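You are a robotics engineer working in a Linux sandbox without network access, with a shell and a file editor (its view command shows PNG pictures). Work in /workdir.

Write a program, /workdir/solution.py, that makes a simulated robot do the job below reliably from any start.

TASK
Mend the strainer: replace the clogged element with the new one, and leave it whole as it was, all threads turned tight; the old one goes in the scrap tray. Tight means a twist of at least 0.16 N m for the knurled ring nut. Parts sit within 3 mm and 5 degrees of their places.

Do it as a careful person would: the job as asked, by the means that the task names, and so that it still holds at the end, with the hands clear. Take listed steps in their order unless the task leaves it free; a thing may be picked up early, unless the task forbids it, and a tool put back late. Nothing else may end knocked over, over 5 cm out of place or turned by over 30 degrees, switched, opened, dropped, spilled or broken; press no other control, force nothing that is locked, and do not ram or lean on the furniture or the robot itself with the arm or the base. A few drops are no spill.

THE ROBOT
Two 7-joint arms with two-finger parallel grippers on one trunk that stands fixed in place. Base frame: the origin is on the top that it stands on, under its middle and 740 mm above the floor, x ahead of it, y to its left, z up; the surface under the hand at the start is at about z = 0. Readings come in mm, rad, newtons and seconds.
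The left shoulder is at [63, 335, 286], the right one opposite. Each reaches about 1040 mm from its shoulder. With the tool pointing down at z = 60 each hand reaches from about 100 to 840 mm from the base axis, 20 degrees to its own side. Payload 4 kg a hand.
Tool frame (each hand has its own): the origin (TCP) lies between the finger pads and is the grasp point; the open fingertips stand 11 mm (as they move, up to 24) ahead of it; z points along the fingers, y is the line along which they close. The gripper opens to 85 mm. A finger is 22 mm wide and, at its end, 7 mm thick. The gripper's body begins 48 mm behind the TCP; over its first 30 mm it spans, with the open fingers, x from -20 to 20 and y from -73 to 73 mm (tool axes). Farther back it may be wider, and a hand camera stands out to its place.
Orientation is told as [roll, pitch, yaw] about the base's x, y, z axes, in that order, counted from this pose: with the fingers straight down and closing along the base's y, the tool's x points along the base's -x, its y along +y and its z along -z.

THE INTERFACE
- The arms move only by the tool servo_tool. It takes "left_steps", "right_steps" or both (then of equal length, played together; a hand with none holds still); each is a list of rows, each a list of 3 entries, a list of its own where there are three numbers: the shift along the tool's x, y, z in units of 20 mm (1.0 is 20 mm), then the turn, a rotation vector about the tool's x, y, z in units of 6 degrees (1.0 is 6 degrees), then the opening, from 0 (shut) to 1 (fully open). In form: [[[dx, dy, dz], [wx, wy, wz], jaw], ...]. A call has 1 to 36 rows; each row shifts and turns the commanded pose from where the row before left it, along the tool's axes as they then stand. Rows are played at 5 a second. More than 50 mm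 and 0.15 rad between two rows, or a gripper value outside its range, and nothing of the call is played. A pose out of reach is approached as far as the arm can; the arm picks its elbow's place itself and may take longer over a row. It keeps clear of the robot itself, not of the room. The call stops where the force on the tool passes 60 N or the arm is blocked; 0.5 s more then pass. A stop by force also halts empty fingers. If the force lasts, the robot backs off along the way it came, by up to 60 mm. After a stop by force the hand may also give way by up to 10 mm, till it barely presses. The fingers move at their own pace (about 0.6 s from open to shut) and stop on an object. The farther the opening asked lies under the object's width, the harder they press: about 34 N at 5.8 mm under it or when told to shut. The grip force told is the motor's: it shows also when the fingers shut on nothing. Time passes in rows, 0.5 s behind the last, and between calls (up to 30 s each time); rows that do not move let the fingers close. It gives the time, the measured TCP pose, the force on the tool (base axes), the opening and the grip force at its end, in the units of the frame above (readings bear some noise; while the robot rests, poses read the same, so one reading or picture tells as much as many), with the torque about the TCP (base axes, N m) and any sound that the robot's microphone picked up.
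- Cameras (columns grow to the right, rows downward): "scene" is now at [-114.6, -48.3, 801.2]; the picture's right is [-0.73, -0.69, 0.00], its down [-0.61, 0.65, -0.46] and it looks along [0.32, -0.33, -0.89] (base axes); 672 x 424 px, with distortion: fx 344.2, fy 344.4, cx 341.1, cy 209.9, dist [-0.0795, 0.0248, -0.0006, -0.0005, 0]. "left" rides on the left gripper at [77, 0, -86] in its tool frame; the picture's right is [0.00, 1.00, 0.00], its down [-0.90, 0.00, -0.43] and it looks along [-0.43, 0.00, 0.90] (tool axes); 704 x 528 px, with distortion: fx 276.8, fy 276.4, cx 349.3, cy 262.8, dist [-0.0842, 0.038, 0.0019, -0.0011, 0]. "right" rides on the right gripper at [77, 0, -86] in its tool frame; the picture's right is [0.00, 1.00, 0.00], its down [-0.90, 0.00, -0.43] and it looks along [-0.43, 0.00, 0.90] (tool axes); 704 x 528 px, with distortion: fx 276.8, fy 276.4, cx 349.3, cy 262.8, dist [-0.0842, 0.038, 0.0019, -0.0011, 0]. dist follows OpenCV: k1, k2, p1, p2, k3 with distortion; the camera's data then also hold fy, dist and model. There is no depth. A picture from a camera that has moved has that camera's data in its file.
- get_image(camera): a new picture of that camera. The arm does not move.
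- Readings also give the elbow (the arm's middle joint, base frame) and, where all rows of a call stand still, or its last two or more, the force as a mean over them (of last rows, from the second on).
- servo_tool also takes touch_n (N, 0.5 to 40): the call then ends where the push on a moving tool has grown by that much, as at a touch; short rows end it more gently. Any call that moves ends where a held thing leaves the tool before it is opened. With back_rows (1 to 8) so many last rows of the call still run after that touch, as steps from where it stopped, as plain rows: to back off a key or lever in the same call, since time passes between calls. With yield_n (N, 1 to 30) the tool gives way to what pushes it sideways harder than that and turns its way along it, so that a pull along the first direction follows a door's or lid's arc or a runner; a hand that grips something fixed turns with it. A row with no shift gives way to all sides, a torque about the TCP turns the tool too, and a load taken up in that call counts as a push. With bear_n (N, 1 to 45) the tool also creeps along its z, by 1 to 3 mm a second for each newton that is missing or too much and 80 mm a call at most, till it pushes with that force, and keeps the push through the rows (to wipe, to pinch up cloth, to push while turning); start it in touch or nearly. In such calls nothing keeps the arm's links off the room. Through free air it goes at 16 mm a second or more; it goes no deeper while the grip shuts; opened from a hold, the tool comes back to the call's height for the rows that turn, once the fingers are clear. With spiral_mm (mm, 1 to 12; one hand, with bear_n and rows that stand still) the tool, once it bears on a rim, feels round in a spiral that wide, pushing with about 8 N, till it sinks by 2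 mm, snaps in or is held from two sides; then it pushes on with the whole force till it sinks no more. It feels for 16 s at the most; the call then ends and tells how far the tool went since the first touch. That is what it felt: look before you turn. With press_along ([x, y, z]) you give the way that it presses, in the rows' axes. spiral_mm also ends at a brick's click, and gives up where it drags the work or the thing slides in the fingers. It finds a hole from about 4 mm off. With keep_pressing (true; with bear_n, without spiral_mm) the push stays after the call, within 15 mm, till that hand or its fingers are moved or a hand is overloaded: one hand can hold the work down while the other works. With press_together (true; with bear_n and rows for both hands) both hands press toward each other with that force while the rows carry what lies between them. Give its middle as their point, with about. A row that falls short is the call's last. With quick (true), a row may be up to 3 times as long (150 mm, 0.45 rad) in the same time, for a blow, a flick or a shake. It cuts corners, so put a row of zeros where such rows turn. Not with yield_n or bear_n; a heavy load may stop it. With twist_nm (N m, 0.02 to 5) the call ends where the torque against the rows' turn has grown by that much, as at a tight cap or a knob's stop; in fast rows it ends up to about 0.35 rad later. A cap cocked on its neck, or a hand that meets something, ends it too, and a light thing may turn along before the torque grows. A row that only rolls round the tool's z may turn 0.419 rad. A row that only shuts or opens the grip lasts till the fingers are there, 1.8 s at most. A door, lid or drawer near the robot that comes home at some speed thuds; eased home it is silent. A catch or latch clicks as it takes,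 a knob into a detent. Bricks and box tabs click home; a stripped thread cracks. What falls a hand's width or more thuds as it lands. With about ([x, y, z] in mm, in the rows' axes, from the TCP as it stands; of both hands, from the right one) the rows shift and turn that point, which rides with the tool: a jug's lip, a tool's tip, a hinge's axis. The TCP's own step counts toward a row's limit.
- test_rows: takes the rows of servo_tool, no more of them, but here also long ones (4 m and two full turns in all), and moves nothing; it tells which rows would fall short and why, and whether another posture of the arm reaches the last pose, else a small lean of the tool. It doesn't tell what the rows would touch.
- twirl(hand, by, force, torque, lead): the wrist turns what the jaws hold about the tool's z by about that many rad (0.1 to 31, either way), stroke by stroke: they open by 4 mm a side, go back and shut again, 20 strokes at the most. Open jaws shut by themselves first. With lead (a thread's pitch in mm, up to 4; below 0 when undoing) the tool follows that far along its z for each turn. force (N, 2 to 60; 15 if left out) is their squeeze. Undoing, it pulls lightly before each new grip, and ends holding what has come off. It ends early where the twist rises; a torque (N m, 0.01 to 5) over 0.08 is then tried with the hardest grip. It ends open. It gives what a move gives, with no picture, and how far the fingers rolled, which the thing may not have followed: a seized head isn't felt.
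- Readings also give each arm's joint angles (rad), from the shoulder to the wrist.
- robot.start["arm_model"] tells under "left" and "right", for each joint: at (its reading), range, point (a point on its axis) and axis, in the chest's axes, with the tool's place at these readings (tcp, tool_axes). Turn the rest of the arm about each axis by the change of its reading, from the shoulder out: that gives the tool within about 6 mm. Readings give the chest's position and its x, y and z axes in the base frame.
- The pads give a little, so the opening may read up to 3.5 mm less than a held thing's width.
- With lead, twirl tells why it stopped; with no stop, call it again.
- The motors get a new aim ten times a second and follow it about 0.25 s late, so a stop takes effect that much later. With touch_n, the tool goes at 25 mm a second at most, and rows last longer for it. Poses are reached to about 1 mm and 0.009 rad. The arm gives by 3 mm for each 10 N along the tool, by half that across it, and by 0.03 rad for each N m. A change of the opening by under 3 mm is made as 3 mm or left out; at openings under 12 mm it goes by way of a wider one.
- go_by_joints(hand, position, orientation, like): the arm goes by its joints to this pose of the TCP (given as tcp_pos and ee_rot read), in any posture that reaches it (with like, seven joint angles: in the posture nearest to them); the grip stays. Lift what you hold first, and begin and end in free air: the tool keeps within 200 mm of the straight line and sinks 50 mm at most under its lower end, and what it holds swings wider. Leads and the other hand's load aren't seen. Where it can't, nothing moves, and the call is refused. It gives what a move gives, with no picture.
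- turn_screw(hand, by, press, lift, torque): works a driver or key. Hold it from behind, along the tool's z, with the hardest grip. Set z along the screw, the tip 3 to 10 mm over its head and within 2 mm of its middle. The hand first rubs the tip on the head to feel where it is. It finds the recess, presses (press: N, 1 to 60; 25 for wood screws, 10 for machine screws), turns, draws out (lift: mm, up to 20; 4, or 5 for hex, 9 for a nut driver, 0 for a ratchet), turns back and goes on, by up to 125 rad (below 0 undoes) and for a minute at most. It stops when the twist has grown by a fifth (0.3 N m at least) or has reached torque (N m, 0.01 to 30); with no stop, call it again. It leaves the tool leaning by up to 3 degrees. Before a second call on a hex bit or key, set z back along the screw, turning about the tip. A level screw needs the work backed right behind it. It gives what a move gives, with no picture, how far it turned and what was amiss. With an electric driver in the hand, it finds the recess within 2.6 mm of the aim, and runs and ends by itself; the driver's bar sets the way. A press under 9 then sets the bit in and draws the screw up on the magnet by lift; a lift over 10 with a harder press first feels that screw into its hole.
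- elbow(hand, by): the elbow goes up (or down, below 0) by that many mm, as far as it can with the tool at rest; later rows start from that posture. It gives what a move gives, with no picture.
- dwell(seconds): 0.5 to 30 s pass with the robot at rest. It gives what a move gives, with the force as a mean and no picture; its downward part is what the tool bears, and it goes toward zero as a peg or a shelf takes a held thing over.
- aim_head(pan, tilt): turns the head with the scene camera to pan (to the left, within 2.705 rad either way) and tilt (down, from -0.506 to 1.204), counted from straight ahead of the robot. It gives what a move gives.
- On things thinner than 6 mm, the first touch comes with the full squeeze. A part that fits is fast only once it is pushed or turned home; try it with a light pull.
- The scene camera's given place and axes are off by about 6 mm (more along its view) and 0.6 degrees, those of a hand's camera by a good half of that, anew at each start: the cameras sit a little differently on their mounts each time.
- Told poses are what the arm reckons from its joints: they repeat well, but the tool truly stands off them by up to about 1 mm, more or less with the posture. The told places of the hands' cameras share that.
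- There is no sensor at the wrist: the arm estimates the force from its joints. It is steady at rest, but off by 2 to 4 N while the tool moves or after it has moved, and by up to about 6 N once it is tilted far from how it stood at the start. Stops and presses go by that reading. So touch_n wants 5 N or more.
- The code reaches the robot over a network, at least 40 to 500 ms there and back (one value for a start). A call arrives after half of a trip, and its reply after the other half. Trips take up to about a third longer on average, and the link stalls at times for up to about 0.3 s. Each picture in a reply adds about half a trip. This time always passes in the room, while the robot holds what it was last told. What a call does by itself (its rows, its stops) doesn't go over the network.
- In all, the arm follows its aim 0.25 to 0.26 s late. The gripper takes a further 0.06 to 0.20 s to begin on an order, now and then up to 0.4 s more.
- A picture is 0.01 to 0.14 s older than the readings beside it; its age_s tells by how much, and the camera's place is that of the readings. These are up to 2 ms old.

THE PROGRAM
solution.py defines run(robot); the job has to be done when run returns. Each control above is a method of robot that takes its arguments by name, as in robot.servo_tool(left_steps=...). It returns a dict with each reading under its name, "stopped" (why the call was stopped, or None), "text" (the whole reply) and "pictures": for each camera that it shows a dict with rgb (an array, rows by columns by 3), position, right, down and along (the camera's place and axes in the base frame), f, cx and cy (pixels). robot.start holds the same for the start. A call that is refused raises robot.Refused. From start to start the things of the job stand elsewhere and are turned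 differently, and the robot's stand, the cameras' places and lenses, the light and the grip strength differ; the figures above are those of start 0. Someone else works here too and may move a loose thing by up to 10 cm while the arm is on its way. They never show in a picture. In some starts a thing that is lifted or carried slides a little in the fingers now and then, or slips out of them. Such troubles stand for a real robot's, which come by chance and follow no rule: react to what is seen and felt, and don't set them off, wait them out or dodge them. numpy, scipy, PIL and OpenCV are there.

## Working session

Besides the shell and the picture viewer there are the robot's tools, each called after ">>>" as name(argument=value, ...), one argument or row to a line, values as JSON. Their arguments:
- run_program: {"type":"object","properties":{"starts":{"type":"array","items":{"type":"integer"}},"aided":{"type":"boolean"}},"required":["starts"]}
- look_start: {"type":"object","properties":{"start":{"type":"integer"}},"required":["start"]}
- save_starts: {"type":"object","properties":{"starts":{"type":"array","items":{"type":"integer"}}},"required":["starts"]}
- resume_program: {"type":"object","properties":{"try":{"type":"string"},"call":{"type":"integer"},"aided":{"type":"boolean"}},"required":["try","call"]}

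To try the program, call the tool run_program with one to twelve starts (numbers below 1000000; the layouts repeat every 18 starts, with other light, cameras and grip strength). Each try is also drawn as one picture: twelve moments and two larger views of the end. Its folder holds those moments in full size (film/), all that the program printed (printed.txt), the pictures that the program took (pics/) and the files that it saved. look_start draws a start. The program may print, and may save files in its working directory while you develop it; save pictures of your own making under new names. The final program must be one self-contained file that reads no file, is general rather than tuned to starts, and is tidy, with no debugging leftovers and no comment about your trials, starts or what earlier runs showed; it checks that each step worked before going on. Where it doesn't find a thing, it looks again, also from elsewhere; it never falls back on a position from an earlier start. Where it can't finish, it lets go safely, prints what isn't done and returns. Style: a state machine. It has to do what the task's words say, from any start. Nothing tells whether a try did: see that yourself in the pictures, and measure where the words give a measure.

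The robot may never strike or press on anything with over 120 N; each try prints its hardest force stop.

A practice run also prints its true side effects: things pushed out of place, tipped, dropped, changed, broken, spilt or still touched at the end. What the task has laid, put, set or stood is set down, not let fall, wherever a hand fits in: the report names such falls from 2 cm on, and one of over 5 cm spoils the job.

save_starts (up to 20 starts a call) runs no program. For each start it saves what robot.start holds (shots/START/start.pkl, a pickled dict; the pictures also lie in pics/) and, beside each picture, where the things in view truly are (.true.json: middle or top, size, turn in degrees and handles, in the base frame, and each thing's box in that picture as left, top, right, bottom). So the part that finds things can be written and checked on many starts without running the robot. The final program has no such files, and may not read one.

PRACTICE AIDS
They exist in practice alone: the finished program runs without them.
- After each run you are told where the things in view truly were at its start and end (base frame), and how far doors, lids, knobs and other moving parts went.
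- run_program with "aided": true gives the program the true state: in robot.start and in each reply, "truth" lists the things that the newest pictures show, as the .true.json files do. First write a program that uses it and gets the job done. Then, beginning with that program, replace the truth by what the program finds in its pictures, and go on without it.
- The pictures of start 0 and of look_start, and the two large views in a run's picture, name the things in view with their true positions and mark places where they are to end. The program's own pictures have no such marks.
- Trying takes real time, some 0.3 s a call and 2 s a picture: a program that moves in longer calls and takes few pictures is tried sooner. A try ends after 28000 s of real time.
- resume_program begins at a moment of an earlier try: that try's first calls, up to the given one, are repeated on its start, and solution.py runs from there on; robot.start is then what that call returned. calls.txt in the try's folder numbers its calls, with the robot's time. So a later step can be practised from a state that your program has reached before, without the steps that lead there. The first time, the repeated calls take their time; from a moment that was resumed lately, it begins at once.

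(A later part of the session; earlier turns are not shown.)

```bash
cd /workdir && cat src/a_head.py src/c_motion.py
```

```text
"""Mend the fuel strainer: swap its element, close it tight, and scrap the old element.

The left arm works on the strainer. The right arm fetches what the left cannot reach and
takes the old element to the scrap tray. Things are found by fitting their outlines to the
pictures. Lengths are in mm and angles in rad. A pose is [x, y, z, yaw, pitch]: the hand
turned about the upright, then leaned about its jaws' line.
"""

import contextlib
import enum
import itertools
import math
from collections import Counter, namedtuple

import cv2
import numpy as np
from scipy.spatial.transform import Rotation

# The things of the job. "seat" is the height of a part's foot on the strainer, "grip" the
# height of the TCP over that foot, and "hang" how far the ring nut hangs below the dome.
Part = namedtuple("Part", "label width radius height grip seat hang")
NEW = Part("new element", 30, 15, 54, 45, 63, 0)
OLD = Part("clogged element", 30, 15, 54, 48, 63, 0)
DOME = Part("dome", 44, 29, 64, 51, 57, 8)
CAP_Z = 49                          # the top of an element's end cap; a knob stands on it
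RING_WIDTH, RING_HEIGHT, RING_GRIP_Z = 58, 15, 78.5
BODY_RADIUS, SPIGOT_TOP = 32, 75
TIGHT = 0.22                        # N m that the ring nut has to be seen to bear
BENCH = (700.0, 400.0)              # half length, half width
PLATE = (62.0, 46.0, 5.0)           # half length, half width, height
TRAY = (70.0, 50.0, 30.0)
TRAY_FLOOR = 4
LEAFLET = (210.0, 96.0, 265.0)
LEAFLET_LEAN = math.radians(30)
ROLL_RADIUS, ROLL_HEIGHT = 56, 230

# Where a loose part is: "lie" is None if it stands, else the yaw from its foot to its cap.
Place = namedtuple("Place", "xy lie")

# The robot.
SHOULDER_Z, UPPER_ARM, FOREARM, HAND_LENGTH = 286, 421, 314, 310
CAMERA_MOUNT = np.array([77.0, 0.0, -86.0])
SHUT_TIPS = 23.5                    # how far the shut fingertips stand ahead of the TCP
OPEN, NARROW = 70, 46               # jaw openings on the way to a standing part, and to a lying one
RISE = 45                           # height at which parts are carried and approached
REST = {"left": (330, -0.75, 420), "right": (560, -1.5, 390)}   # radius, bearing, height


class Setback(Exception):
    """A step did not work; it may be tried again."""


def heading(angle):
    return np.stack([np.cos(angle), np.sin(angle)], -1)


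def to_local(points, place):
    """Coordinates of points along and across a thing that stands at place = (x, y, yaw)."""
    dx, dy = points[..., 0] - place[0], points[..., 1] - place[1]
    c, s = math.cos(place[2]), math.sin(place[2])
    return c * dx + s * dy, c * dy - s * dx


def to_base(points, places):
    """Points (K, 3) of a thing, in the base frame, for each of its places (..., 3)."""
    places = np.asarray(places, float)[..., None, :]
    c, s = np.cos(places[..., 2]), np.sin(places[..., 2])
    x, y, z = np.asarray(points, float).T
    return np.stack([places[..., 0] + c * x - s * y, places[..., 1] + s * x + c * y, z + 0 * c], -1)


def grid(*axes):
    return np.stack(np.meshgrid(*axes, indexing="ij"), -1).reshape(-1, len(axes))


def turned(spots, yaws):
    """Places (x, y, yaw): each of the spots with each of the yaws."""
    return np.concatenate([spots + [0, 0, yaw] for yaw in yaws])


# ------------------------------------------------------------------ moving

def tool_axes(poses):
    """The tool's axes, as columns, at poses (..., 5)."""
    c, s = np.cos(poses[..., 3]), np.sin(poses[..., 3])
    cp, sp = np.cos(poses[..., 4]), np.sin(poses[..., 4])
    return np.stack([np.stack([-c * cp, -s * cp, sp], -1), np.stack([-s, c, 0 * c], -1),
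                     np.stack([-c * sp, -s * sp, -cp], -1)], -1)


def raised(pose, by):
    return pose + np.array([0, 0, by, 0, 0])


def way_through(waypoints, count):
    """The straight legs between waypoints (..., K, 5), each cut into so many steps."""
    legs = np.linspace(waypoints[..., :-1, :], waypoints[..., 1:, :], count + 1, axis=-2)[..., 1:, :]
    return np.concatenate([waypoints[..., :1, :], legs.reshape(*waypoints.shape[:-2], -1, 5)], -2)


def hand_spheres(opening):
    """Spheres (x, y, z, radius) that cover the hand, in the tool frame; the fingertips come first."""
    half = opening / 2
    finger = [(0, half + 3, 12, 10), (0, half + 8, -12, 14), (0, half + 13, -38, 18), (0, 46, -66, 24)]
    fingers = [(x, side * y, z, r) for x, y, z, r in finger for side in (-1, 1)]
    trunk = [(0, 0, -85, 40), (0, 0, -130, 44), (0, 0, -175, 46), (0, 0, -220, 46), (0, 0, -265, 48),
             (0, 0, -310, 52), (83, 0, -97, 32), (45, 25, -185, 28), (45, -25, -185, 28)]
    return np.array(fingers + trunk, float)


# A part in the hand: spheres that cover it and the point that it will rest on, both in the tool
# frame; the hand's pitch for setting it down; and whether it will stand then, rather than lie.
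Load = namedtuple("Load", "part spheres foot pitch stands")


class Arm:
    """One arm: its readings, its room to move, and its moves."""

    TWISTS = np.linspace(0.25, 6.03, 25)    # yaws, from the hand's bearing, that the wrist can take

    def __init__(self, robot, side, bench):
        self.robot, self.side, self.bench = robot, side, bench
        self.base = np.add(robot.start["arm_model"][side]["point"][0][:2], robot.start["chest position"][:2])
        bench.solids[side + " column"] = post_solid(self.base, 50, 345)
        self.read(robot.start)
        self.aim = self.position, self.axes         # the pose that the robot was last told
        self.opening = min(self.width, 85)
        self.held = None                            # a Load
        self.other = None                           # the other Arm
        self.random = np.random.default_rng(0)      # for trying out routes
        self.pose = self.measured(self.bearing(self.position) + math.pi)

    def read(self, reply):
        reading = lambda name: np.array(reply[f"{self.side}_{name}"], float)
        self.position, self.force, self.torque = reading("tcp_pos"), reading("wrist_force"), reading("ft_torque")
        self.axes = Rotation.from_euler("xyz", reading("ee_rot")).as_matrix() * [-1, 1, -1]
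        self.width, self.elbow = float(reading("grip_width")), reading("elbow")
        self.wrist = self.position - HAND_LENGTH * self.axes[:, 2]

    def measured(self, about):
        """The pose by the readings, with its yaw within half a turn of the given one."""
        yaw = about + math.remainder(math.atan2(-self.axes[0, 1], self.axes[1, 1]) - about, math.tau)
        return np.array([*self.position, yaw, math.asin(self.axes[2, 0])])

    def balls(self):
        """Spheres (x, y, z, radius) that cover the arm as it stands, in the base frame."""
        hand = np.vstack([hand_spheres(self.width), *([self.held.spheres] if self.held else [])])
        hand[:, :3] = self.position + hand[:, :3] @ self.axes.T
        joints = np.array([[*self.base, SHOULDER_Z, 55], [*self.elbow, 55], [*self.wrist, 50]])
        return np.vstack([hand, *np.linspace(joints[:-1], joints[1:], 8)])

    def solid(self):
        """The forearm and the hand as they stand, with room to spare."""
        return union(rod_solid(self.elbow, self.wrist, 55), rod_solid(self.wrist, self.position, 85))

    # Poses counted round the arm's own column: radius, bearing, height, twist, pitch.

    def bearing(self, points):
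        return np.arctan2(points[..., 1] - self.base[1], points[..., 0] - self.base[0])

    def polar(self, poses):
        radius, bearing = np.linalg.norm(poses[..., :2] - self.base, axis=-1), self.bearing(poses)
        return np.stack([radius, bearing, poses[..., 2], poses[..., 3] - bearing, poses[..., 4]], -1)

    def unpolar(self, poses):
        radius, bearing, z, twist, pitch = np.moveaxis(poses, -1, 0)
        return np.stack([self.base[0] + radius * np.cos(bearing), self.base[1] + radius * np.sin(bearing),
                         z, twist + bearing, pitch], -1)

    def poses_at(self, points, pitches, twists=TWISTS):
        """Every pose at these points with these pitches, as (points, pitches, twists, 5)."""
        points = np.reshape(points, (-1, 1, 1, 3))
        poses = np.zeros((len(points), len(pitches), len(twists), 5))
        poses[..., :3], poses[..., 4] = points, np.reshape(pitches, (-1, 1))
        poses[..., 3] = self.bearing(poses) + twists
        return poses

    def poses_across(self, place, leans):
        """The poses for gripping a lying element, for each (yaw from its lie, pitch)."""
        poses = np.array([[*place.xy, NEW.radius + 2, place.lie + turn, pitch] for turn, pitch in leans])
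        poses[:, :3] -= 13 * tool_axes(poses)[..., 2]
        poses[:, 3] = self.bearing(poses) + (poses[:, 3] - self.bearing(poses)) % math.tau
        return poses

    def links(self, poses):
        """Where the elbow and the wrist are at these poses, with the elbow raised."""
        wrist = poses[..., :3] - HAND_LENGTH * tool_axes(poses)[..., 2]
        outward = wrist[..., :2] - self.base
        out, up = np.linalg.norm(outward, axis=-1), wrist[..., 2] - SHOULDER_Z
        span = np.hypot(out, up)
        bend = np.arccos(np.clip((span ** 2 + FOREARM ** 2 - UPPER_ARM ** 2) / (2 * span * FOREARM), -1, 1))
        slope = np.arctan2(up, out) - bend
        forearm = np.concatenate([outward * (np.cos(slope) / out)[..., None], np.sin(slope)[..., None]], -1)
        return wrist - FOREARM * forearm, wrist

    def mast_room(self, elbow, wrist):
        """The gap between the forearm and the mast that carries the head."""
        return self.bench.solids["mast"](np.linspace(elbow, wrist, 6)).min(0) - 60

    def room(self, poses, opening=None):
        """The room that the arm has at each pose; below 0 if blocked or out of reach.

        It is reckoned for the hand as it is, or for an empty hand with the given opening.
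        """
        if poses.size > 20000:
            lots = np.array_split(poses.reshape(-1, 5), poses.size // 10000)
            return np.concatenate([self.room(lot, opening) for lot in lots]).reshape(poses.shape[:-1])
        load = self.held.spheres if self.held and not opening else np.zeros((0, 4))
        spheres = np.vstack([load, hand_spheres(opening or max(self.opening, self.width))])
        axes = tool_axes(poses)
        centres = poses[..., None, :3] + spheres[:, :3] @ np.swapaxes(axes, -1, -2)
        hand = (self.bench.distance(centres) - spheres[:, 3]).min(-1)
        top = (centres[..., 2] - spheres[:, 3])[..., len(load) + 4:].min(-1)

        elbow, wrist = self.links(poses)
        forearm = (wrist - elbow) / FOREARM
        with self.bench.without("mast", self.side + " column"):
            sleeve = self.bench.distance(np.array([wrist - 80 * forearm, wrist - 160 * forearm])).min(0) - 48
        to_wall = self.bench.solids["wall"](elbow) - 55 - 250 * abs(poses[..., 4])
        to_mast = np.maximum(self.mast_room(elbow, wrist) - 40, 5)      # the elbow can give way to the mast

        out = np.linalg.norm(wrist[..., :2] - self.base, axis=-1)
        span = np.hypot(out, wrist[..., 2] - SHOULDER_Z)
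        wrist_bend = np.arccos(np.clip((forearm * axes[..., 2]).sum(-1), -1, 1))
        reach = np.min([span - 250, 724 - span, out - 150, 100 * (2.0 - wrist_bend)], 0)
        return np.min([hand, top, sleeve, to_wall, to_mast, 2 * reach], 0)

    def rows(self, poses):
        position, axes = self.aim
        rows = []
        for pose in poses:
            turn = Rotation.from_matrix(axes.T @ tool_axes(pose)).as_rotvec() / math.radians(6)
            rows.append([(axes.T @ (pose[:3] - position) / 20).tolist(), turn.tolist(), self.opening / 85])
            position, axes = pose[:3], tool_axes(pose)
        return rows

    def can(self, poses):
        """Whether the robot says that it would follow these poses."""
        reply = self.robot.test_rows(**{self.side + "_steps": self.rows(poses)})
        return "every row is in reach" in reply["text"]

    def play(self, poses, **options):
        """Go through the poses, one a row. Returns why the arm stopped early, or None."""
        if np.linalg.norm(self.aim[1] - tool_axes(self.pose)) > 0.03:
            poses = [self.pose, *poses]
        for first in range(0, len(poses), 36):
            part = np.array(poses[first:first + 36])
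            reply = self.robot.servo_tool(**{self.side + "_steps": self.rows(part)}, **options)
            self.read(reply)
            fell_short = "out of reach" in reply["text"]
            stopped = "it fell short" if fell_short else reply["stopped"]
            self.pose = self.reached(part) if stopped else part[-1]
            self.aim = self.pose[:3], tool_axes(self.pose)
            if fell_short or "bear_n" in options or "measured" in (stopped or ""):
                self.pose, self.aim = self.measured(self.pose[3]), (self.position, self.axes)
            if self.has_dropped():
                raise Setback(f"the {self.held.part.label} has left the {self.side} hand")
            if stopped:
                return stopped
        return None

    def has_dropped(self):
        return self.held is not None and self.width < self.held.part.width - 8

    def reached(self, poses):
        """The pose on the way through these poses that the readings fit best."""
        way = way_through(np.vstack([self.pose, poses]), 40)
        return way[(np.linalg.norm(way[:, :3] - self.position, axis=1)
                    + 100 * np.linalg.norm(tool_axes(way) - self.axes, axis=(1, 2))).argmin()]

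    def trim(self):
        """In free air the readings tell where the robot aims: draw the reckoned aim toward them."""
        position, axes = self.aim
        shift = self.position - position
        turn = Rotation.from_matrix(axes.T @ self.axes).as_rotvec()
        share = lambda off, play: max(0.25, 1 - play / max(np.linalg.norm(off), 1e-9))
        self.aim = (position + share(shift, 1.5) * shift,
                    axes @ Rotation.from_rotvec(share(turn, 0.012) * turn).as_matrix())

    def mind_elbow(self, most=150):
        """Raise the elbow if it has swung out to a side by more than this, or toward something."""
        aside = abs(to_local(self.elbow, [*self.base, self.bearing(self.wrist)])[1])
        to_mast, if_raised = self.mast_room(self.elbow, self.wrist), self.mast_room(*self.links(self.pose))
        with self.bench.without("mast", "left column", "right column"):
            gap = self.bench.distance(np.linspace(self.elbow, self.wrist, 5)[:-1]).min()
        toward_something = (aside > 60 and gap < 130) or (aside > 25 and to_mast < min(if_raised, 70))
        if (aside > most or toward_something) and if_raised > min(to_mast, 50):
            self.read(self.robot.elbow(hand=self.side, by=200))

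    def line(self, goal, step=15, **options):
        """A straight move."""
        gap = goal - self.pose
        count = math.ceil(max(np.linalg.norm(gap[:3]) / step, np.linalg.norm(gap[3:]) / 0.12, 1))
        return self.play(np.linspace(self.pose, goal, count + 1)[1:], **options)

    def roll(self, pose, yaw, **options):
        """Take up the place and the lean of this pose, and turn the hand there about the upright."""
        count = math.ceil(max(abs(yaw - self.pose[3]) / (0.12 if pose[4] else 0.22), 1))
        return self.play([np.array([*pose[:3], on_the_way, pose[4]])
                          for on_the_way in np.linspace(self.pose[3], yaw, count + 1)], **options)

    def roll_freely(self, pose, yaw):
        """Roll the empty hand, minding the elbow on the way."""
        for on_the_way in np.linspace(self.pose[3], yaw, math.ceil(abs(yaw - self.pose[3])) + 1)[1:]:
            self.mind_elbow()
            self.roll(pose, on_the_way)

    def jaws(self, opening):
        if opening > self.width:
            self.held = None
        self.opening = opening
        self.read(self.robot.servo_tool(**{self.side + "_steps": [[[0, 0, 0], [0, 0, 0], opening / 85]]}))
        return self.width

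    def touch(self, goal):
        """Creep toward the goal. True once something has been met twice at the same place."""
        met = None
        for _ in range(5):
            if not self.line(goal, step=2.5, touch_n=6):
                return False
            if met is not None and np.linalg.norm(self.position - met) < 1.5:
                break
            met = self.position
        return True

    def judge(self, ways):
        """The cost of each way (N, K, 5) in polar form, and its least room apart from getting off and in."""
        poses = self.unpolar(way_through(ways, 14))
        steps = np.linalg.norm(np.diff(poses, axis=1, prepend=poses[:, :1]) * [1, 1, 1, 60, 300], axis=-1)
        room, gone = self.room(poses), steps.cumsum(1)
        height = (poses[..., 2] - poses[..., 2].min()) / 30 if self.held else 0
        due = np.minimum(room[:, :1] + gone / 3, room[:, -1:] + (gone[:, -1:] - gone) / 3) - 2
        closeness = (np.maximum(36 - room, 0) / 9) ** 3
        return (steps * (1 + height + closeness)).sum(1), np.where(room < due, room, 99).min(1)

    def routes(self, goal):
        """Clear ways to the goal in polar form, best first: straight, else round things, else over them."""
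        start, end = self.polar(self.pose), self.polar(goal)
        least = np.clip(self.room(np.array([self.pose, goal])).min() - 2, 1, 10)
        lowest = [-np.inf, -np.inf, min(start[2], end[2]), min(start[3], end[3], 0.3), -np.inf]
        highest = [np.inf, np.inf, np.inf, max(start[3], end[3], 6.0), np.inf]
        random, scale = self.random, np.array([1, 1 / max(start[0], end[0]), 1, 1 / 600, 1 / 900])

        def refine(ways, spreads):
            costs, rooms = self.judge(ways)
            for spread in spreads:
                more = ways[np.argsort(costs)[:5]].repeat(16, 0)
                steps = random.normal(size=(len(more), 3, 5)) * random.random((len(more), 3, 1)) ** 2
                more[:, 1:-1] = np.clip(more[:, 1:-1] + spread * scale * steps, lowest, highest)
                ways, costs, rooms = map(np.concatenate, zip((ways, costs, rooms), (more, *self.judge(more))))
            return [found for found in zip(ways, costs, rooms) if found[2] > least]

        straight = np.linspace(start, end, 5)
        about, over = np.array([straight] * 200), np.array([[start, start, straight[2], end, end]] * 12)
        detours = scale * [150, 150, 30, 600, 100] * random.normal(size=(len(about), 1, 5))
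        about[:, 1:-1] = np.clip(about[:, 1:-1] + detours, lowest, highest)
        over[:, 1:-1, 2] = np.maximum(over[:, 1:-1, 2], np.linspace(lowest[2], 440, len(over))[:, None])
        found = []
        for seeds, rounds in ((straight[None], 2), (about, 14), (over, 14), (about, 20)):
            found = sorted(found + refine(seeds, np.geomspace(250, 20, rounds)), key=lambda found: found[1])
            if found and found[0][2] > 24:
                break
        return [way for way, _, _ in found[::len(found) // 4 + 1]]

    def travel(self, goal, then=()):
        """Go to the goal by a clear way, provided that the poses in then can follow. False if none is found."""
        with self.bench.including("other arm", self.other.solid()):
            ways = self.routes(goal)
        for way in ways:
            if not self.can([*self.unpolar(way_through(way, 8)), *then]):
                continue
            fine = way_through(way, 40)
            gaps = np.diff(self.unpolar(fine), axis=0)
            pace = np.maximum(np.linalg.norm(gaps[:, :3], axis=1) / (20 if self.held else 35),
                              np.linalg.norm(gaps[:, 3:] * [1, 3], axis=1) / 0.12)
            clock = np.concatenate([[0], np.cumsum(pace + 1e-9)])
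            ticks = np.linspace(0, clock[-1], math.ceil(clock[-1]) + 1)[1:]
            poses = self.unpolar(np.stack([np.interp(ticks, clock, c) for c in fine.T], -1))
            for leg in np.array_split(poses, len(poses) // 7 + 1):
                stopped = self.play(leg)
                if stopped:
                    raise Setback(f"the {self.side} arm was stopped on its way: {stopped}")
                self.mind_elbow()
            self.trim()
            return True
        return False

    def approaches(self, poses, rise=RISE, opening=None):
        """Rank poses for work. Returns the poses, the poses to come from, and their merit (-inf if blocked)."""
        poses = np.stack([poses, poses])
        overs = raised(poses, rise)
        overs[1, ..., :3] = poses[1, ..., :3] - rise / np.cos(poses[1, ..., 4:]) * tool_axes(poses[1])[..., 2]
        room = self.room(np.linspace(poses, overs, 3), opening).min(0)
        merit = np.minimum(room, 25) - 25 * abs(poses[..., 4])
        return poses, overs, np.where(room > 2, merit, -np.inf)

    def approach(self, poses, rise=RISE, targets=(), penalty=0):
        """Travel to a place over the best of these poses at the targets. Returns that pose, or None."""
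        with self.bench.without(*targets), self.bench.including("other arm", self.other.solid()):
            poses, overs, merit = self.approaches(poses, rise)
        merit = merit - penalty - abs(self.polar(poses)[..., 3] - self.polar(self.pose)[3])
        poses, overs, merit = poses.reshape(-1, 5), overs.reshape(-1, 5), merit.ravel()
        for _ in range(14):
            best = merit.argmax()
            if merit[best] == -np.inf:
                break
            if self.travel(overs[best], then=[poses[best]]):
                return poses[best]
            unlike = np.linalg.norm((overs - overs[best]) / [25, 25, 25, 0.3, 0.1], axis=1)
            merit = np.where(unlike < 1, -np.inf, merit - 12 * np.exp(-unlike / 4))
        return None

    def rest(self):
        """Take the hand out of the other arm's way."""
        twist = np.clip(self.polar(self.pose)[3], 0.5, 5.8)
        goal = self.unpolar(np.array([*REST[self.side], twist, 0]))
        if np.linalg.norm(goal[:3] - self.pose[:3]) > 5 and not self.travel(goal):
            raise Setback(f"the {self.side} arm finds no way to its rest")

    def rolls(self, poses):
        """For rolling the hand by up to half a turn to each side of these poses: the poses on the way,
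        their room, how far each is past the wrist's own range, and whether it can be got to.

        Past the wrist's range the elbow has to swing out, which it must not do toward the mast.
        """
        around = poses[..., None, :] + np.outer(np.arange(-31, 32) * 0.1, [0, 0, 0, 1, 0])
        room, twist = self.room(around), self.polar(around)[..., 3] - math.pi
        excess = np.maximum(abs(twist) - np.ptp(self.TWISTS) / 2, 0)
        elbow, wrist = self.links(around)
        swing = np.sign(twist) * (70 + 150 * excess)
        elbow[..., :2] += swing[..., None] * heading(self.bearing(wrist) - math.pi / 2)
        blocked = (room < 2) | (excess > 0.5) | ((excess > 0) & (self.mast_room(elbow, wrist) < 35))
        passed = blocked.cumsum(-1)
        return around, room, excess, ~blocked & (passed == passed[..., 31:32])

    def sweep(self):
        """The best range of yaw, up to half a turn, through which the hand can roll where it is."""
        poses, room, excess, free = self.rolls(self.pose)
        here, ends = len(poses) // 2, []
        for side in (-1, 1):
            end = here + side * free[here + side::side].sum()
            while end != here and not self.can(np.linspace(self.pose, poses[end], 8)[1:]):
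                end -= side
            ends.append(end)
        spans = [slice(low, high + 1) for low, high in itertools.combinations(range(ends[0], ends[1] + 1), 2)
                 if 5 <= high - low <= here]
        if not spans:
            raise Setback("the hand has no room to roll over the strainer")
        yaws = poses[max(spans, key=lambda span: 4 * math.log(np.ptp(poses[span, 3])) - 3 * excess[span].max()
                         + min(*room[span], 20) / 20 - span.start / 1000), 3]
        return yaws[0] + 0.03, yaws[-1] - 0.03
```

```bash
cd /workdir && cat src/e_job.py
```

```text
# ------------------------------------------------------------------ the job

class State(enum.Enum):
    SURVEY = "look over the bench"
    LOCATE = "locate the strainer"
    UNSCREW = "undo the ring nut"
    LIFT_DOME = "take off the dome and the ring nut"
    PULL_OLD = "take out the clogged element"
    FIT_NEW = "fit the new element"
    FIT_DOME = "put back the dome and the ring nut"
    TIGHTEN = "tighten the ring nut"
    FIND_TRAY = "find the scrap tray"
    SCRAP_OLD = "put the clogged element in the scrap tray"
    CLEAR = "take the hands away"
    DONE = "done"


class Job:
    """The state machine. Each state is a method that may be run again, and returns the next state."""

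    PITCHES = np.radians([0, 10, -10, 20, -20, 30, -30])
    STANDING_UP = np.radians([(0, 50), (0, 60), (180, -30), (180, -38)])     # yaw from the element's lie, pitch
    RING_PITCHES = (0, 0.06, -0.06)
    TRAY_SPOTS = grid(np.linspace(-36, 36, 5), np.linspace(-16, 16, 3), [TRAY_FLOOR])
    VISITS = 7

    def __init__(self, robot):
        self.robot, self.bench = robot, Bench()
        self.left, self.right = Arm(robot, "left", self.bench), Arm(robot, "right", self.bench)
        self.arms = self.right.other, self.left.other = self.left, self.right
        self.scout = Scout(robot, self.bench, self.left, self.right)
        self.troubles = Setback, robot.Refused
        self.stack = [OLD, DOME]        # what is on the strainer, from the bottom up
        self.undone = 0.0               # how far the ring nut is turned back from tight
        self.tray_pitch = 0.0           # the lean at which the right hand reaches into the tray
        self.last_seen = {}             # where to begin the search for a lost part

    def run(self):
        state, visits = State.SURVEY, Counter()
        while state is not State.DONE:
            visits[state] += 1
            if visits[state] > self.VISITS:
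                return self.give_up(state)
            try:
                self.recover()
                state = getattr(self, state.name.lower())()
            except self.troubles as trouble:
                print(f"Setback while trying to {state.value}: {trouble}.")
        print("The strainer is mended, and the clogged element is in the scrap tray.")

    def recover(self):
        """Bring a hand that has lost its load, or has been left low down, back into free air."""
        for arm in self.arms:
            lost = arm.held.part if arm.has_dropped() else None
            at_strainer = self.scout.plate is not None and np.linalg.norm(arm.pose[:2] - self.scout.plate[:2]) < 40
            if lost:
                self.last_seen[lost] = arm.pose[:2]
                arm.jaws(OPEN)
            if not arm.held and arm.pose[2] < (150 if lost or at_strainer else 80):
                arm.jaws(OPEN)
                arm.line(raised(arm.pose, 165 - arm.pose[2]), touch_n=25)
            if lost and at_strainer and arm is self.left:
                below = self.stack_top()
                top = self.feel_top()
                if top > below + 2.5:
                    self.stack.append(lost)
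                self.scout.note_top(max(top, below) if lost in self.stack else below)

    def give_up(self, state):
        """Put down whatever is held, take the hands away, and tell what is left to do."""
        for arm in self.arms:
            with contextlib.suppress(*self.troubles):
                self.recover()
            with contextlib.suppress(*self.troubles):
                if arm.held:
                    self.park(arm, arm, [0])
            with contextlib.suppress(*self.troubles):
                arm.rest()
        steps = list(State)
        print("Not done: " + "; ".join(step.value for step in steps[steps.index(state):-2] or [state]) + ".")

    # Handling parts on the bench.

    def find(self, part):
        return self.scout.find(part, self.last_seen.get(part, self.scout.plate))

    def grip(self, arm, part, foot, axis=(0, 0, 1), stands=True):
        """Shut the fingers on the part that has its foot at this point. False if it is not between them."""
        if abs(arm.jaws(0) - part.width) > 4:
            arm.jaws(OPEN)
            return False
        axes = tool_axes(arm.pose)
        spine = foot + np.outer(np.linspace(part.radius - part.hang, part.grip, 3), axis)
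        spheres = np.column_stack([(spine - arm.pose[:3]) @ axes, np.full(3, part.radius + 2)])
        rest, up = (foot, axis @ axes) if stands else (spine[1] * [1, 1, 0], axes[2])
        arm.held = Load(part, spheres, (rest - arm.pose[:3]) @ axes, math.atan2(up[0], -up[2]), stands)
        self.scout.note(part, None)
        return True

    def can_reach(self, arm, part, poses, opening):
        with self.bench.without(part.label):
            return arm.approaches(poses, opening=opening)[2].max() > -np.inf

    def pick(self, arm, part, pitches):
        """Pick a part off the bench. False if this arm cannot get at it."""
        for _ in range(6):
            self.last_seen[part], lie = self.find(part)
            if not (self.try_standing if lie is None else self.try_lying)(arm, part, pitches):
                return False
            if arm.held:
                return True
        raise Setback(f"the {part.label} could not be gripped")

    def try_standing(self, arm, part, pitches):
        """One try at a standing part, led by the hand's camera. False if this arm cannot get at it."""
        scout = self.scout
        poses = arm.poses_at([*scout.places[part].xy, part.grip], pitches)
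        if not self.can_reach(arm, part, poses, OPEN):
            return False
        scout.ready(arm)
        arm.jaws(OPEN)
        pose = arm.approach(poses, targets=[part.label])
        if pose is None:
            return False
        for _ in range(3):
            scout.note(part, None)
            if not scout.see_part(part, scout.look(arm.side), pose, 150):
                return True
            xy, lie = scout.places[part]
            shift = np.array([*(xy - pose[:2]), 0, 0, 0])
            if lie is not None or np.linalg.norm(shift) > 15:
                return True
            pose, over = pose + shift, arm.pose + shift
            arm.line(over)
            arm.trim()
            if np.linalg.norm(shift) < 4:
                break
        if not arm.line(pose, step=5, touch_n=12):
            scout.see_part(part, scout.look(arm.side), pose, 30)
            if np.linalg.norm(scout.places[part].xy - pose[:2]) < 5:
                self.grip(arm, part, pose[:3] * [1, 1, 0])
        arm.line(over, step=8)
        return True

    def try_lying(self, arm, part, pitches):
        """One try at an element that has fallen over. False if this arm cannot get at it.

        The new one is taken with the hand leaning far over its cap, so that a quarter turn stands it up.
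        Where there is no room for that, it is taken as it lies, to be laid down somewhere else.
        """
        scout = self.scout
        leans = [*itertools.product([0, math.pi], pitches), *(self.STANDING_UP if part is NEW else [])]
        if not self.can_reach(arm, part, arm.poses_across(scout.places[part], leans), NARROW):
            return False
        scout.ready(arm)
        arm.jaws(NARROW)
        place = scout.inspect(arm, part)
        if place is None:
            return True
        poses, stands = arm.poses_across(place, leans), np.arange(len(leans)) >= 2 * len(pitches)
        pose = arm.approach(poses, targets=[part.label], penalty=-50 * stands)
        if pose is None:
            return False
        over, axis = arm.pose, np.array([*heading(place.lie), 0])
        if not arm.line(pose, step=4, touch_n=10):
            foot = np.array([*place.xy, part.radius]) - CAP_Z / 2 * axis
            self.grip(arm, part, foot, axis, stands[abs(poses - pose).sum(1).argmin()])
        arm.line(over, step=8)
        return True

    def carry_poses(self, arm, spots):
        """Every pose at which the held part would rest on one of these spots."""
        poses = arm.poses_at(spots, [arm.held.pitch])
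        poses[..., :3] -= tool_axes(poses) @ arm.held.foot
        return poses

    def set_down(self, arm, pose):
        """From over the pose, set the held part down and let go."""
        load, over = arm.held, arm.pose
        if not arm.touch(pose + (pose - over) * 10 / RISE) or arm.position[2] > pose[2] + 22:
            arm.line(over)
            raise Setback(f"the {load.part.label} did not come to rest")
        foot = arm.pose[:3] + tool_axes(arm.pose) @ load.foot
        self.last_seen[load.part] = foot[:2]
        self.scout.note(load.part, Place(foot[:2], None))
        arm.jaws(load.part.width + 24)
        arm.line(over, step=10)

    def park(self, arm, taker, pitches):
        """Set the held part on a free spot from which the taker can pick it at each of these pitches.

        A load that calls for a far leaning hand goes well away from the trunk, and in line with the arm.
        If there is no room for that anywhere, it is laid down with the hand upright.
        """
        part, plate = arm.held.part, self.scout.plate
        lean = max(abs(arm.held.pitch) - 0.4, 0) if arm.held.stands else 0.6
        spots = self.bench.spots(20, plate, 380, margin=70)
        free = self.bench.distance(spots + [0, 0, 5]) - part.radius
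        spots, free = spots[free > 35], free[free > 35]
        grips = taker.poses_at(spots + [0, 0, part.grip], pitches, Arm.TWISTS[::2])
        merit = np.sort(taker.approaches(grips, opening=OPEN)[2].max(0), -1)[..., -2:].mean(-1).min(1)
        merit += np.minimum(free, 70) / 5 - np.linalg.norm(spots[:, :2] - plate[:2], axis=1) / 12
        merit += lean * np.minimum(np.linalg.norm(spots, axis=1), 400) / 4
        best = np.argsort(-merit)[:90]
        askew = 40 * lean * abs(np.sin(Arm.TWISTS))
        pose = arm.approach(self.carry_poses(arm, spots[best]), penalty=askew - merit[best, None, None])
        if pose is not None:
            self.set_down(arm, pose)
        elif arm.held.pitch:
            arm.held = arm.held._replace(pitch=0.0, stands=False)
            self.park(arm, taker, pitches)
        else:
            raise Setback(f"there is no free spot for the {part.label}")

    def take(self, taker, part, pitches):
        """Get the part into the taker's hand at one of these pitches, if need be by way of a better spot."""
        for _ in range(6):
            load = taker.held
            serves = load and load.part is part and (load.stands or part is OLD)
            if serves and abs(np.subtract(pitches, load.pitch)).min() < 0.02:
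                return
            for arm in self.arms:
                if arm.held:
                    self.park(arm, taker, pitches)
            tries = (taker, pitches), (taker.other, self.PITCHES), (taker, self.PITCHES)
            if not any(self.pick(arm, part, leans) for arm, leans in tries):
                break
        raise Setback(f"neither hand can get at the {part.label}")

    # Work on the strainer.

    def stack_top(self):
        return self.stack[-1].seat + self.stack[-1].height if self.stack else SPIGOT_TOP

    def over_strainer(self, height, rise, to_roll=False):
        """Bring the left hand over the strainer, if asked with room to roll. Returns the pose at that height."""
        arm = self.left
        arm.other.rest()
        poses, penalty = arm.poses_at([*self.scout.plate[:2], height], self.RING_PITCHES if to_roll else [0]), 0
        if to_roll:
            with self.bench.without("strainer"):
                penalty = -25 * np.log(np.clip(arm.rolls(poses)[3].sum(-1), 1, 32))
        pose = arm.approach(poses, rise, ["strainer", "plate"], penalty)
        if pose is None:
            raise Setback("the left hand finds no way to the strainer")
        arm.line(arm.pose)
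        arm.trim()
        return pose

    def feel_top(self):
        """The height of whatever is topmost on the strainer, felt with the shut fingertips."""
        arm = self.left
        lowest = SPIGOT_TOP + 25 + SHUT_TIPS
        pose = self.over_strainer(lowest, max(self.scout.top, DOME.seat + DOME.height) + 45 - lowest)
        over = arm.pose
        arm.jaws(0)
        top = arm.position[2] - SHUT_TIPS if arm.touch(pose) else SPIGOT_TOP
        arm.line(over)
        arm.jaws(OPEN)
        return top

    def take_off(self):
        """Lift the topmost part off the strainer. False if it is held fast."""
        arm, part = self.left, self.stack[-1]
        arm.jaws(OPEN)
        foot = np.array([*self.scout.plate[:2], self.scout.top - part.height])
        pose = self.over_strainer(foot[2] + part.grip, 55)
        if arm.line(pose, step=5, touch_n=12) or not self.grip(arm, part, foot):
            raise Setback(f"the fingers have not got the {part.label}")
        self.stack.pop()
        if arm.line(raised(pose, 15), step=3, touch_n=15 if part is DOME else 40):
            arm.line(pose)
            arm.jaws(OPEN)
            self.stack.append(part)
            return False
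        self.scout.note_top(self.stack_top())
        arm.line(raised(pose, max(self.scout.top + part.hang + 17 - foot[2], 15)), step=8)
        return True

    def mount(self, part):
        """Seat the held part on the strainer and let go. If it finds no seat, it stays in the hand."""
        arm = self.left
        height = part.seat - arm.held.foot @ tool_axes(arm.pose)[2]
        pose = self.over_strainer(height, self.scout.top - part.seat + part.hang + 24)
        over = arm.pose
        arm.line(raised(pose, 30), step=5, touch_n=8)
        arm.touch(raised(pose, -5))
        if arm.position[2] > pose[2] + 2.5:
            sank = arm.play([arm.pose] * 3, bear_n=8, spiral_mm=4)
            if not sank and arm.position[2] > pose[2] + 2.5:
                arm.line(np.array([*arm.pose[:2], *over[2:]]), step=8)
                return
        arm.jaws(OPEN)
        self.stack.append(part)
        self.scout.note_top(self.stack_top() + max(arm.pose[2] - pose[2], 0))
        arm.line(np.array([*pose[:2], self.scout.top + 45, *pose[3:]]), step=10)

    def fit(self, part):
        """Mount the held part and feel that it is seated. If it is not, put it back on the bench."""
        if part not in self.stack:
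            self.mount(part)
        if part in self.stack:
            top, seated = self.feel_top(), self.stack_top()
            self.scout.note_top(top)
            if abs(top - seated) < 2.5:
                return
            if top < seated:
                self.stack.pop()
                self.scout.note_top(self.stack_top())
            else:
                self.take_off()
        if self.left.held:
            self.park(self.left, self.left, [0])
        raise Setback(f"the {part.label} did not find its seat")

    @contextlib.contextmanager
    def at_ring(self):
        """Have the open fingers round the ring nut for a while. Gives a pose there and the yaws for strokes.

        The elbow is to be upright at that pose; from there it swings less toward the mast than away from it.
        """
        arm = self.left
        arm.jaws(OPEN)
        entry = self.over_strainer(RING_GRIP_Z, 80, to_roll=True)
        over = arm.pose
        if arm.line(entry, step=5, touch_n=12):
            raise Setback("the fingers met something on their way to the ring nut")
        arm.trim()
        try:
            with self.bench.without("strainer"):
                low, high = arm.sweep()
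            pose = np.array([*entry[:3], (low + 2 * high) / 3, entry[4]])
            arm.roll_freely(pose, pose[3])
            arm.mind_elbow(25)
            yield pose, low, high
        finally:
            arm.jaws(OPEN)
            arm.roll_freely(entry, entry[3])
            arm.line(over)

    def grip_ring(self, pose, yaw, opening):
        """Roll the open hand to this yaw and grip the ring nut. Returns the twist read before the grip."""
        arm = self.left
        if min(arm.pose[3], yaw) < pose[3] < max(arm.pose[3], yaw):
            arm.roll(pose, pose[3])
            arm.mind_elbow(25)
        arm.roll(pose, yaw)
        arm.trim()
        idle = arm.torque[2]
        if abs(arm.jaws(opening) - RING_WIDTH) > 3:
            raise Setback("the fingers have not got the ring nut")
        return idle

    def turn_ring(self, pose, yaw, **options):
        """Roll the gripping hand to this yaw, and keep count. Returns why it stopped early, or None."""
        start = self.left.pose[3]
        stopped = self.left.roll(pose, yaw, **options)
        self.undone += self.left.pose[3] - start
        return stopped

    def bears_twist(self, pose, low, high):
        """Turn the ring nut on in small steps. True if it bears the twist of a tight nut all the while."""
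        arm = self.left
        idle, twists = self.grip_ring(pose, min(max(arm.pose[3], low + 0.55), high), 0), []
        for yaw in np.linspace(arm.pose[3], max(arm.pose[3] - 0.55, low), 12)[1:]:
            arm.roll(pose, yaw)
            twists.append(arm.torque[2])
            if len(twists) >= 3 and min(twists[-3:]) > idle + 0.55:
                break
        arm.jaws(OPEN)
        return np.mean(twists[-len(twists) // 2:]) - (idle + arm.torque[2]) / 2 > TIGHT

    # Work at the scrap tray.

    def over_tray(self, poses_for):
        """Bring the right hand over the tray, at one of the poses for spots in it. Returns that pose."""
        arm, scout = self.right, self.scout
        arm.other.rest()
        off_middle = np.linalg.norm(self.TRAY_SPOTS[:, :2], axis=1)[:, None, None] / 8
        for _ in range(4):
            tray = scout.tray
            pose = arm.approach(poses_for(to_base(self.TRAY_SPOTS, tray)), penalty=off_middle)
            if pose is None:
                raise Setback("the right hand finds no way to the scrap tray")
            scout.see_tray(scout.look("right"))
            if np.linalg.norm(scout.tray[:2] - tray[:2]) < 8:
                return pose
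        raise Setback("the scrap tray is not where it was seen")

    def look_into_tray(self):
        """Learn at which lean the empty right hand reaches into the tray. True if the element is in there."""
        pose = self.over_tray(lambda spots: self.right.poses_at(spots + [0, 0, OLD.grip], self.PITCHES))
        self.tray_pitch = pose[4]
        return self.scout.tray_is_filled(self.scout.look("right"))

    # The states.

    def survey(self):
        scout = self.scout
        scout.survey()
        self.left.rest()
        self.right.rest()
        for aim in [None, *Scout.HEAD_AIMS]:
            if aim:
                self.robot.aim_head(pan=aim[0], tilt=aim[1])
            scout.overviews[3:] = [scout.look("scene")]
            if scout.survey():
                self.find(NEW)
                return State.LOCATE
        raise Setback("the strainer, the leaflet or the paper roll is not to be seen")

    def locate(self):
        arm, scout, views, yaws = self.left, self.scout, [], []
        head_view = scout.overviews[3]
        arm.other.rest()
        for _ in range(4):
            offsets = grid([-25, 0, 25], [-25, 0, 25], [0])
            poses = arm.poses_at(offsets + [*scout.plate[:2], 160], [0])
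            novelty = np.min([abs(np.sin((poses[..., 3] - yaw) / 2)) for yaw in yaws], 0) if yaws else 0
            off_middle = np.linalg.norm(offsets, axis=1)[:, None, None] / 4
            if arm.approach(poses, 10, penalty=off_middle - 30 * novelty) is None:
                raise Setback("the left hand finds no way to the strainer")
            yaws.append(arm.pose[3])
            views.append(scout.look("left"))
        try:
            scout.locate_plate(views)
        except Setback:
            scout.survey(views)
            raise
        scout.overviews += views
        with contextlib.suppress(Setback):
            scout.calibrate("scene", head_view)
        for view in [*views, head_view]:
            if scout.see_part(NEW, view, self.find(NEW).xy, 40):
                break
        return State.UNSCREW

    def unscrew(self):
        arm = self.left
        with self.at_ring() as (pose, low, high):
            for _ in range(math.ceil(10 * math.tau / (high - low))):
                self.grip_ring(pose, low, 0)
                self.turn_ring(pose, high)
                before = arm.position[2]
                arm.line(raised(arm.pose, 4))
                free = arm.position[2] - before > 2.5 and arm.force[2] > -4
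                arm.line(raised(arm.pose, -4))
                if free:
                    return State.LIFT_DOME
                arm.jaws(OPEN)
        raise Setback("the ring nut does not come free")

    def lift_dome(self):
        self.scout.watch()
        if DOME in self.stack and not self.take_off():
            return State.UNSCREW
        if self.left.held:
            self.park(self.left, self.left, [0])
        self.find(DOME)
        return State.PULL_OLD

    def pull_old(self):
        self.scout.watch()
        if OLD in self.stack and not self.take_off():
            raise Setback("the clogged element is held fast")
        if self.left.held:
            self.park(self.left, self.right, [0, 0.35])
        self.find(OLD)
        return State.FIT_NEW

    def fit_new(self):
        self.scout.watch()
        if NEW not in self.stack:
            self.take(self.left, NEW, [0])
        self.fit(NEW)
        return State.FIT_DOME

    def fit_dome(self):
        self.scout.watch()
        if DOME not in self.stack:
            self.take(self.left, DOME, [0])
        self.fit(DOME)
        return State.TIGHTEN

    def tighten(self):
        arm = self.left
        with self.at_ring() as (pose, low, high):
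            for _ in range(math.ceil((max(self.undone, 0) + 3 * math.tau) / (high - low))):
                self.grip_ring(pose, high, RING_WIDTH - 2.5)
                stopped = self.turn_ring(raised(pose, -1.5), low, twist_nm=0.3)
                arm.jaws(OPEN)
                if (stopped or self.undone < 1) and all(self.bears_twist(pose, low, high) for _ in range(2)):
                    return State.FIND_TRAY if self.undone < 2 * math.tau else State.UNSCREW
        raise Setback("the ring nut does not come tight")

    def find_tray(self):
        scout = self.scout
        scout.ready(self.right)
        behind_leaflet = scout.leaflet[:2] + 300 * heading(scout.leaflet[2])
        if scout.tray is None and not scout.search(scout.see_tray, behind_leaflet):
            raise Setback("the scrap tray is nowhere to be seen")
        return State.CLEAR if self.look_into_tray() else State.SCRAP_OLD

    def scrap_old(self):
        arm, scout = self.right, self.scout
        is_lost = OLD not in scout.places and not any(arm.held for arm in self.arms)
        if is_lost and self.look_into_tray():
            return State.CLEAR
        self.take(arm, OLD, [self.tray_pitch])
        self.set_down(arm, self.over_tray(lambda spots: self.carry_poses(arm, spots)))
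        arm.jaws(OPEN)
        if not scout.tray_is_filled(scout.look("right")):
            scout.note(OLD, None)
            raise Setback("the clogged element is not in the tray")
        return State.CLEAR

    def clear(self):
        self.right.rest()
        self.left.rest()
        return State.DONE


def run(robot):
    Job(robot).run()
```

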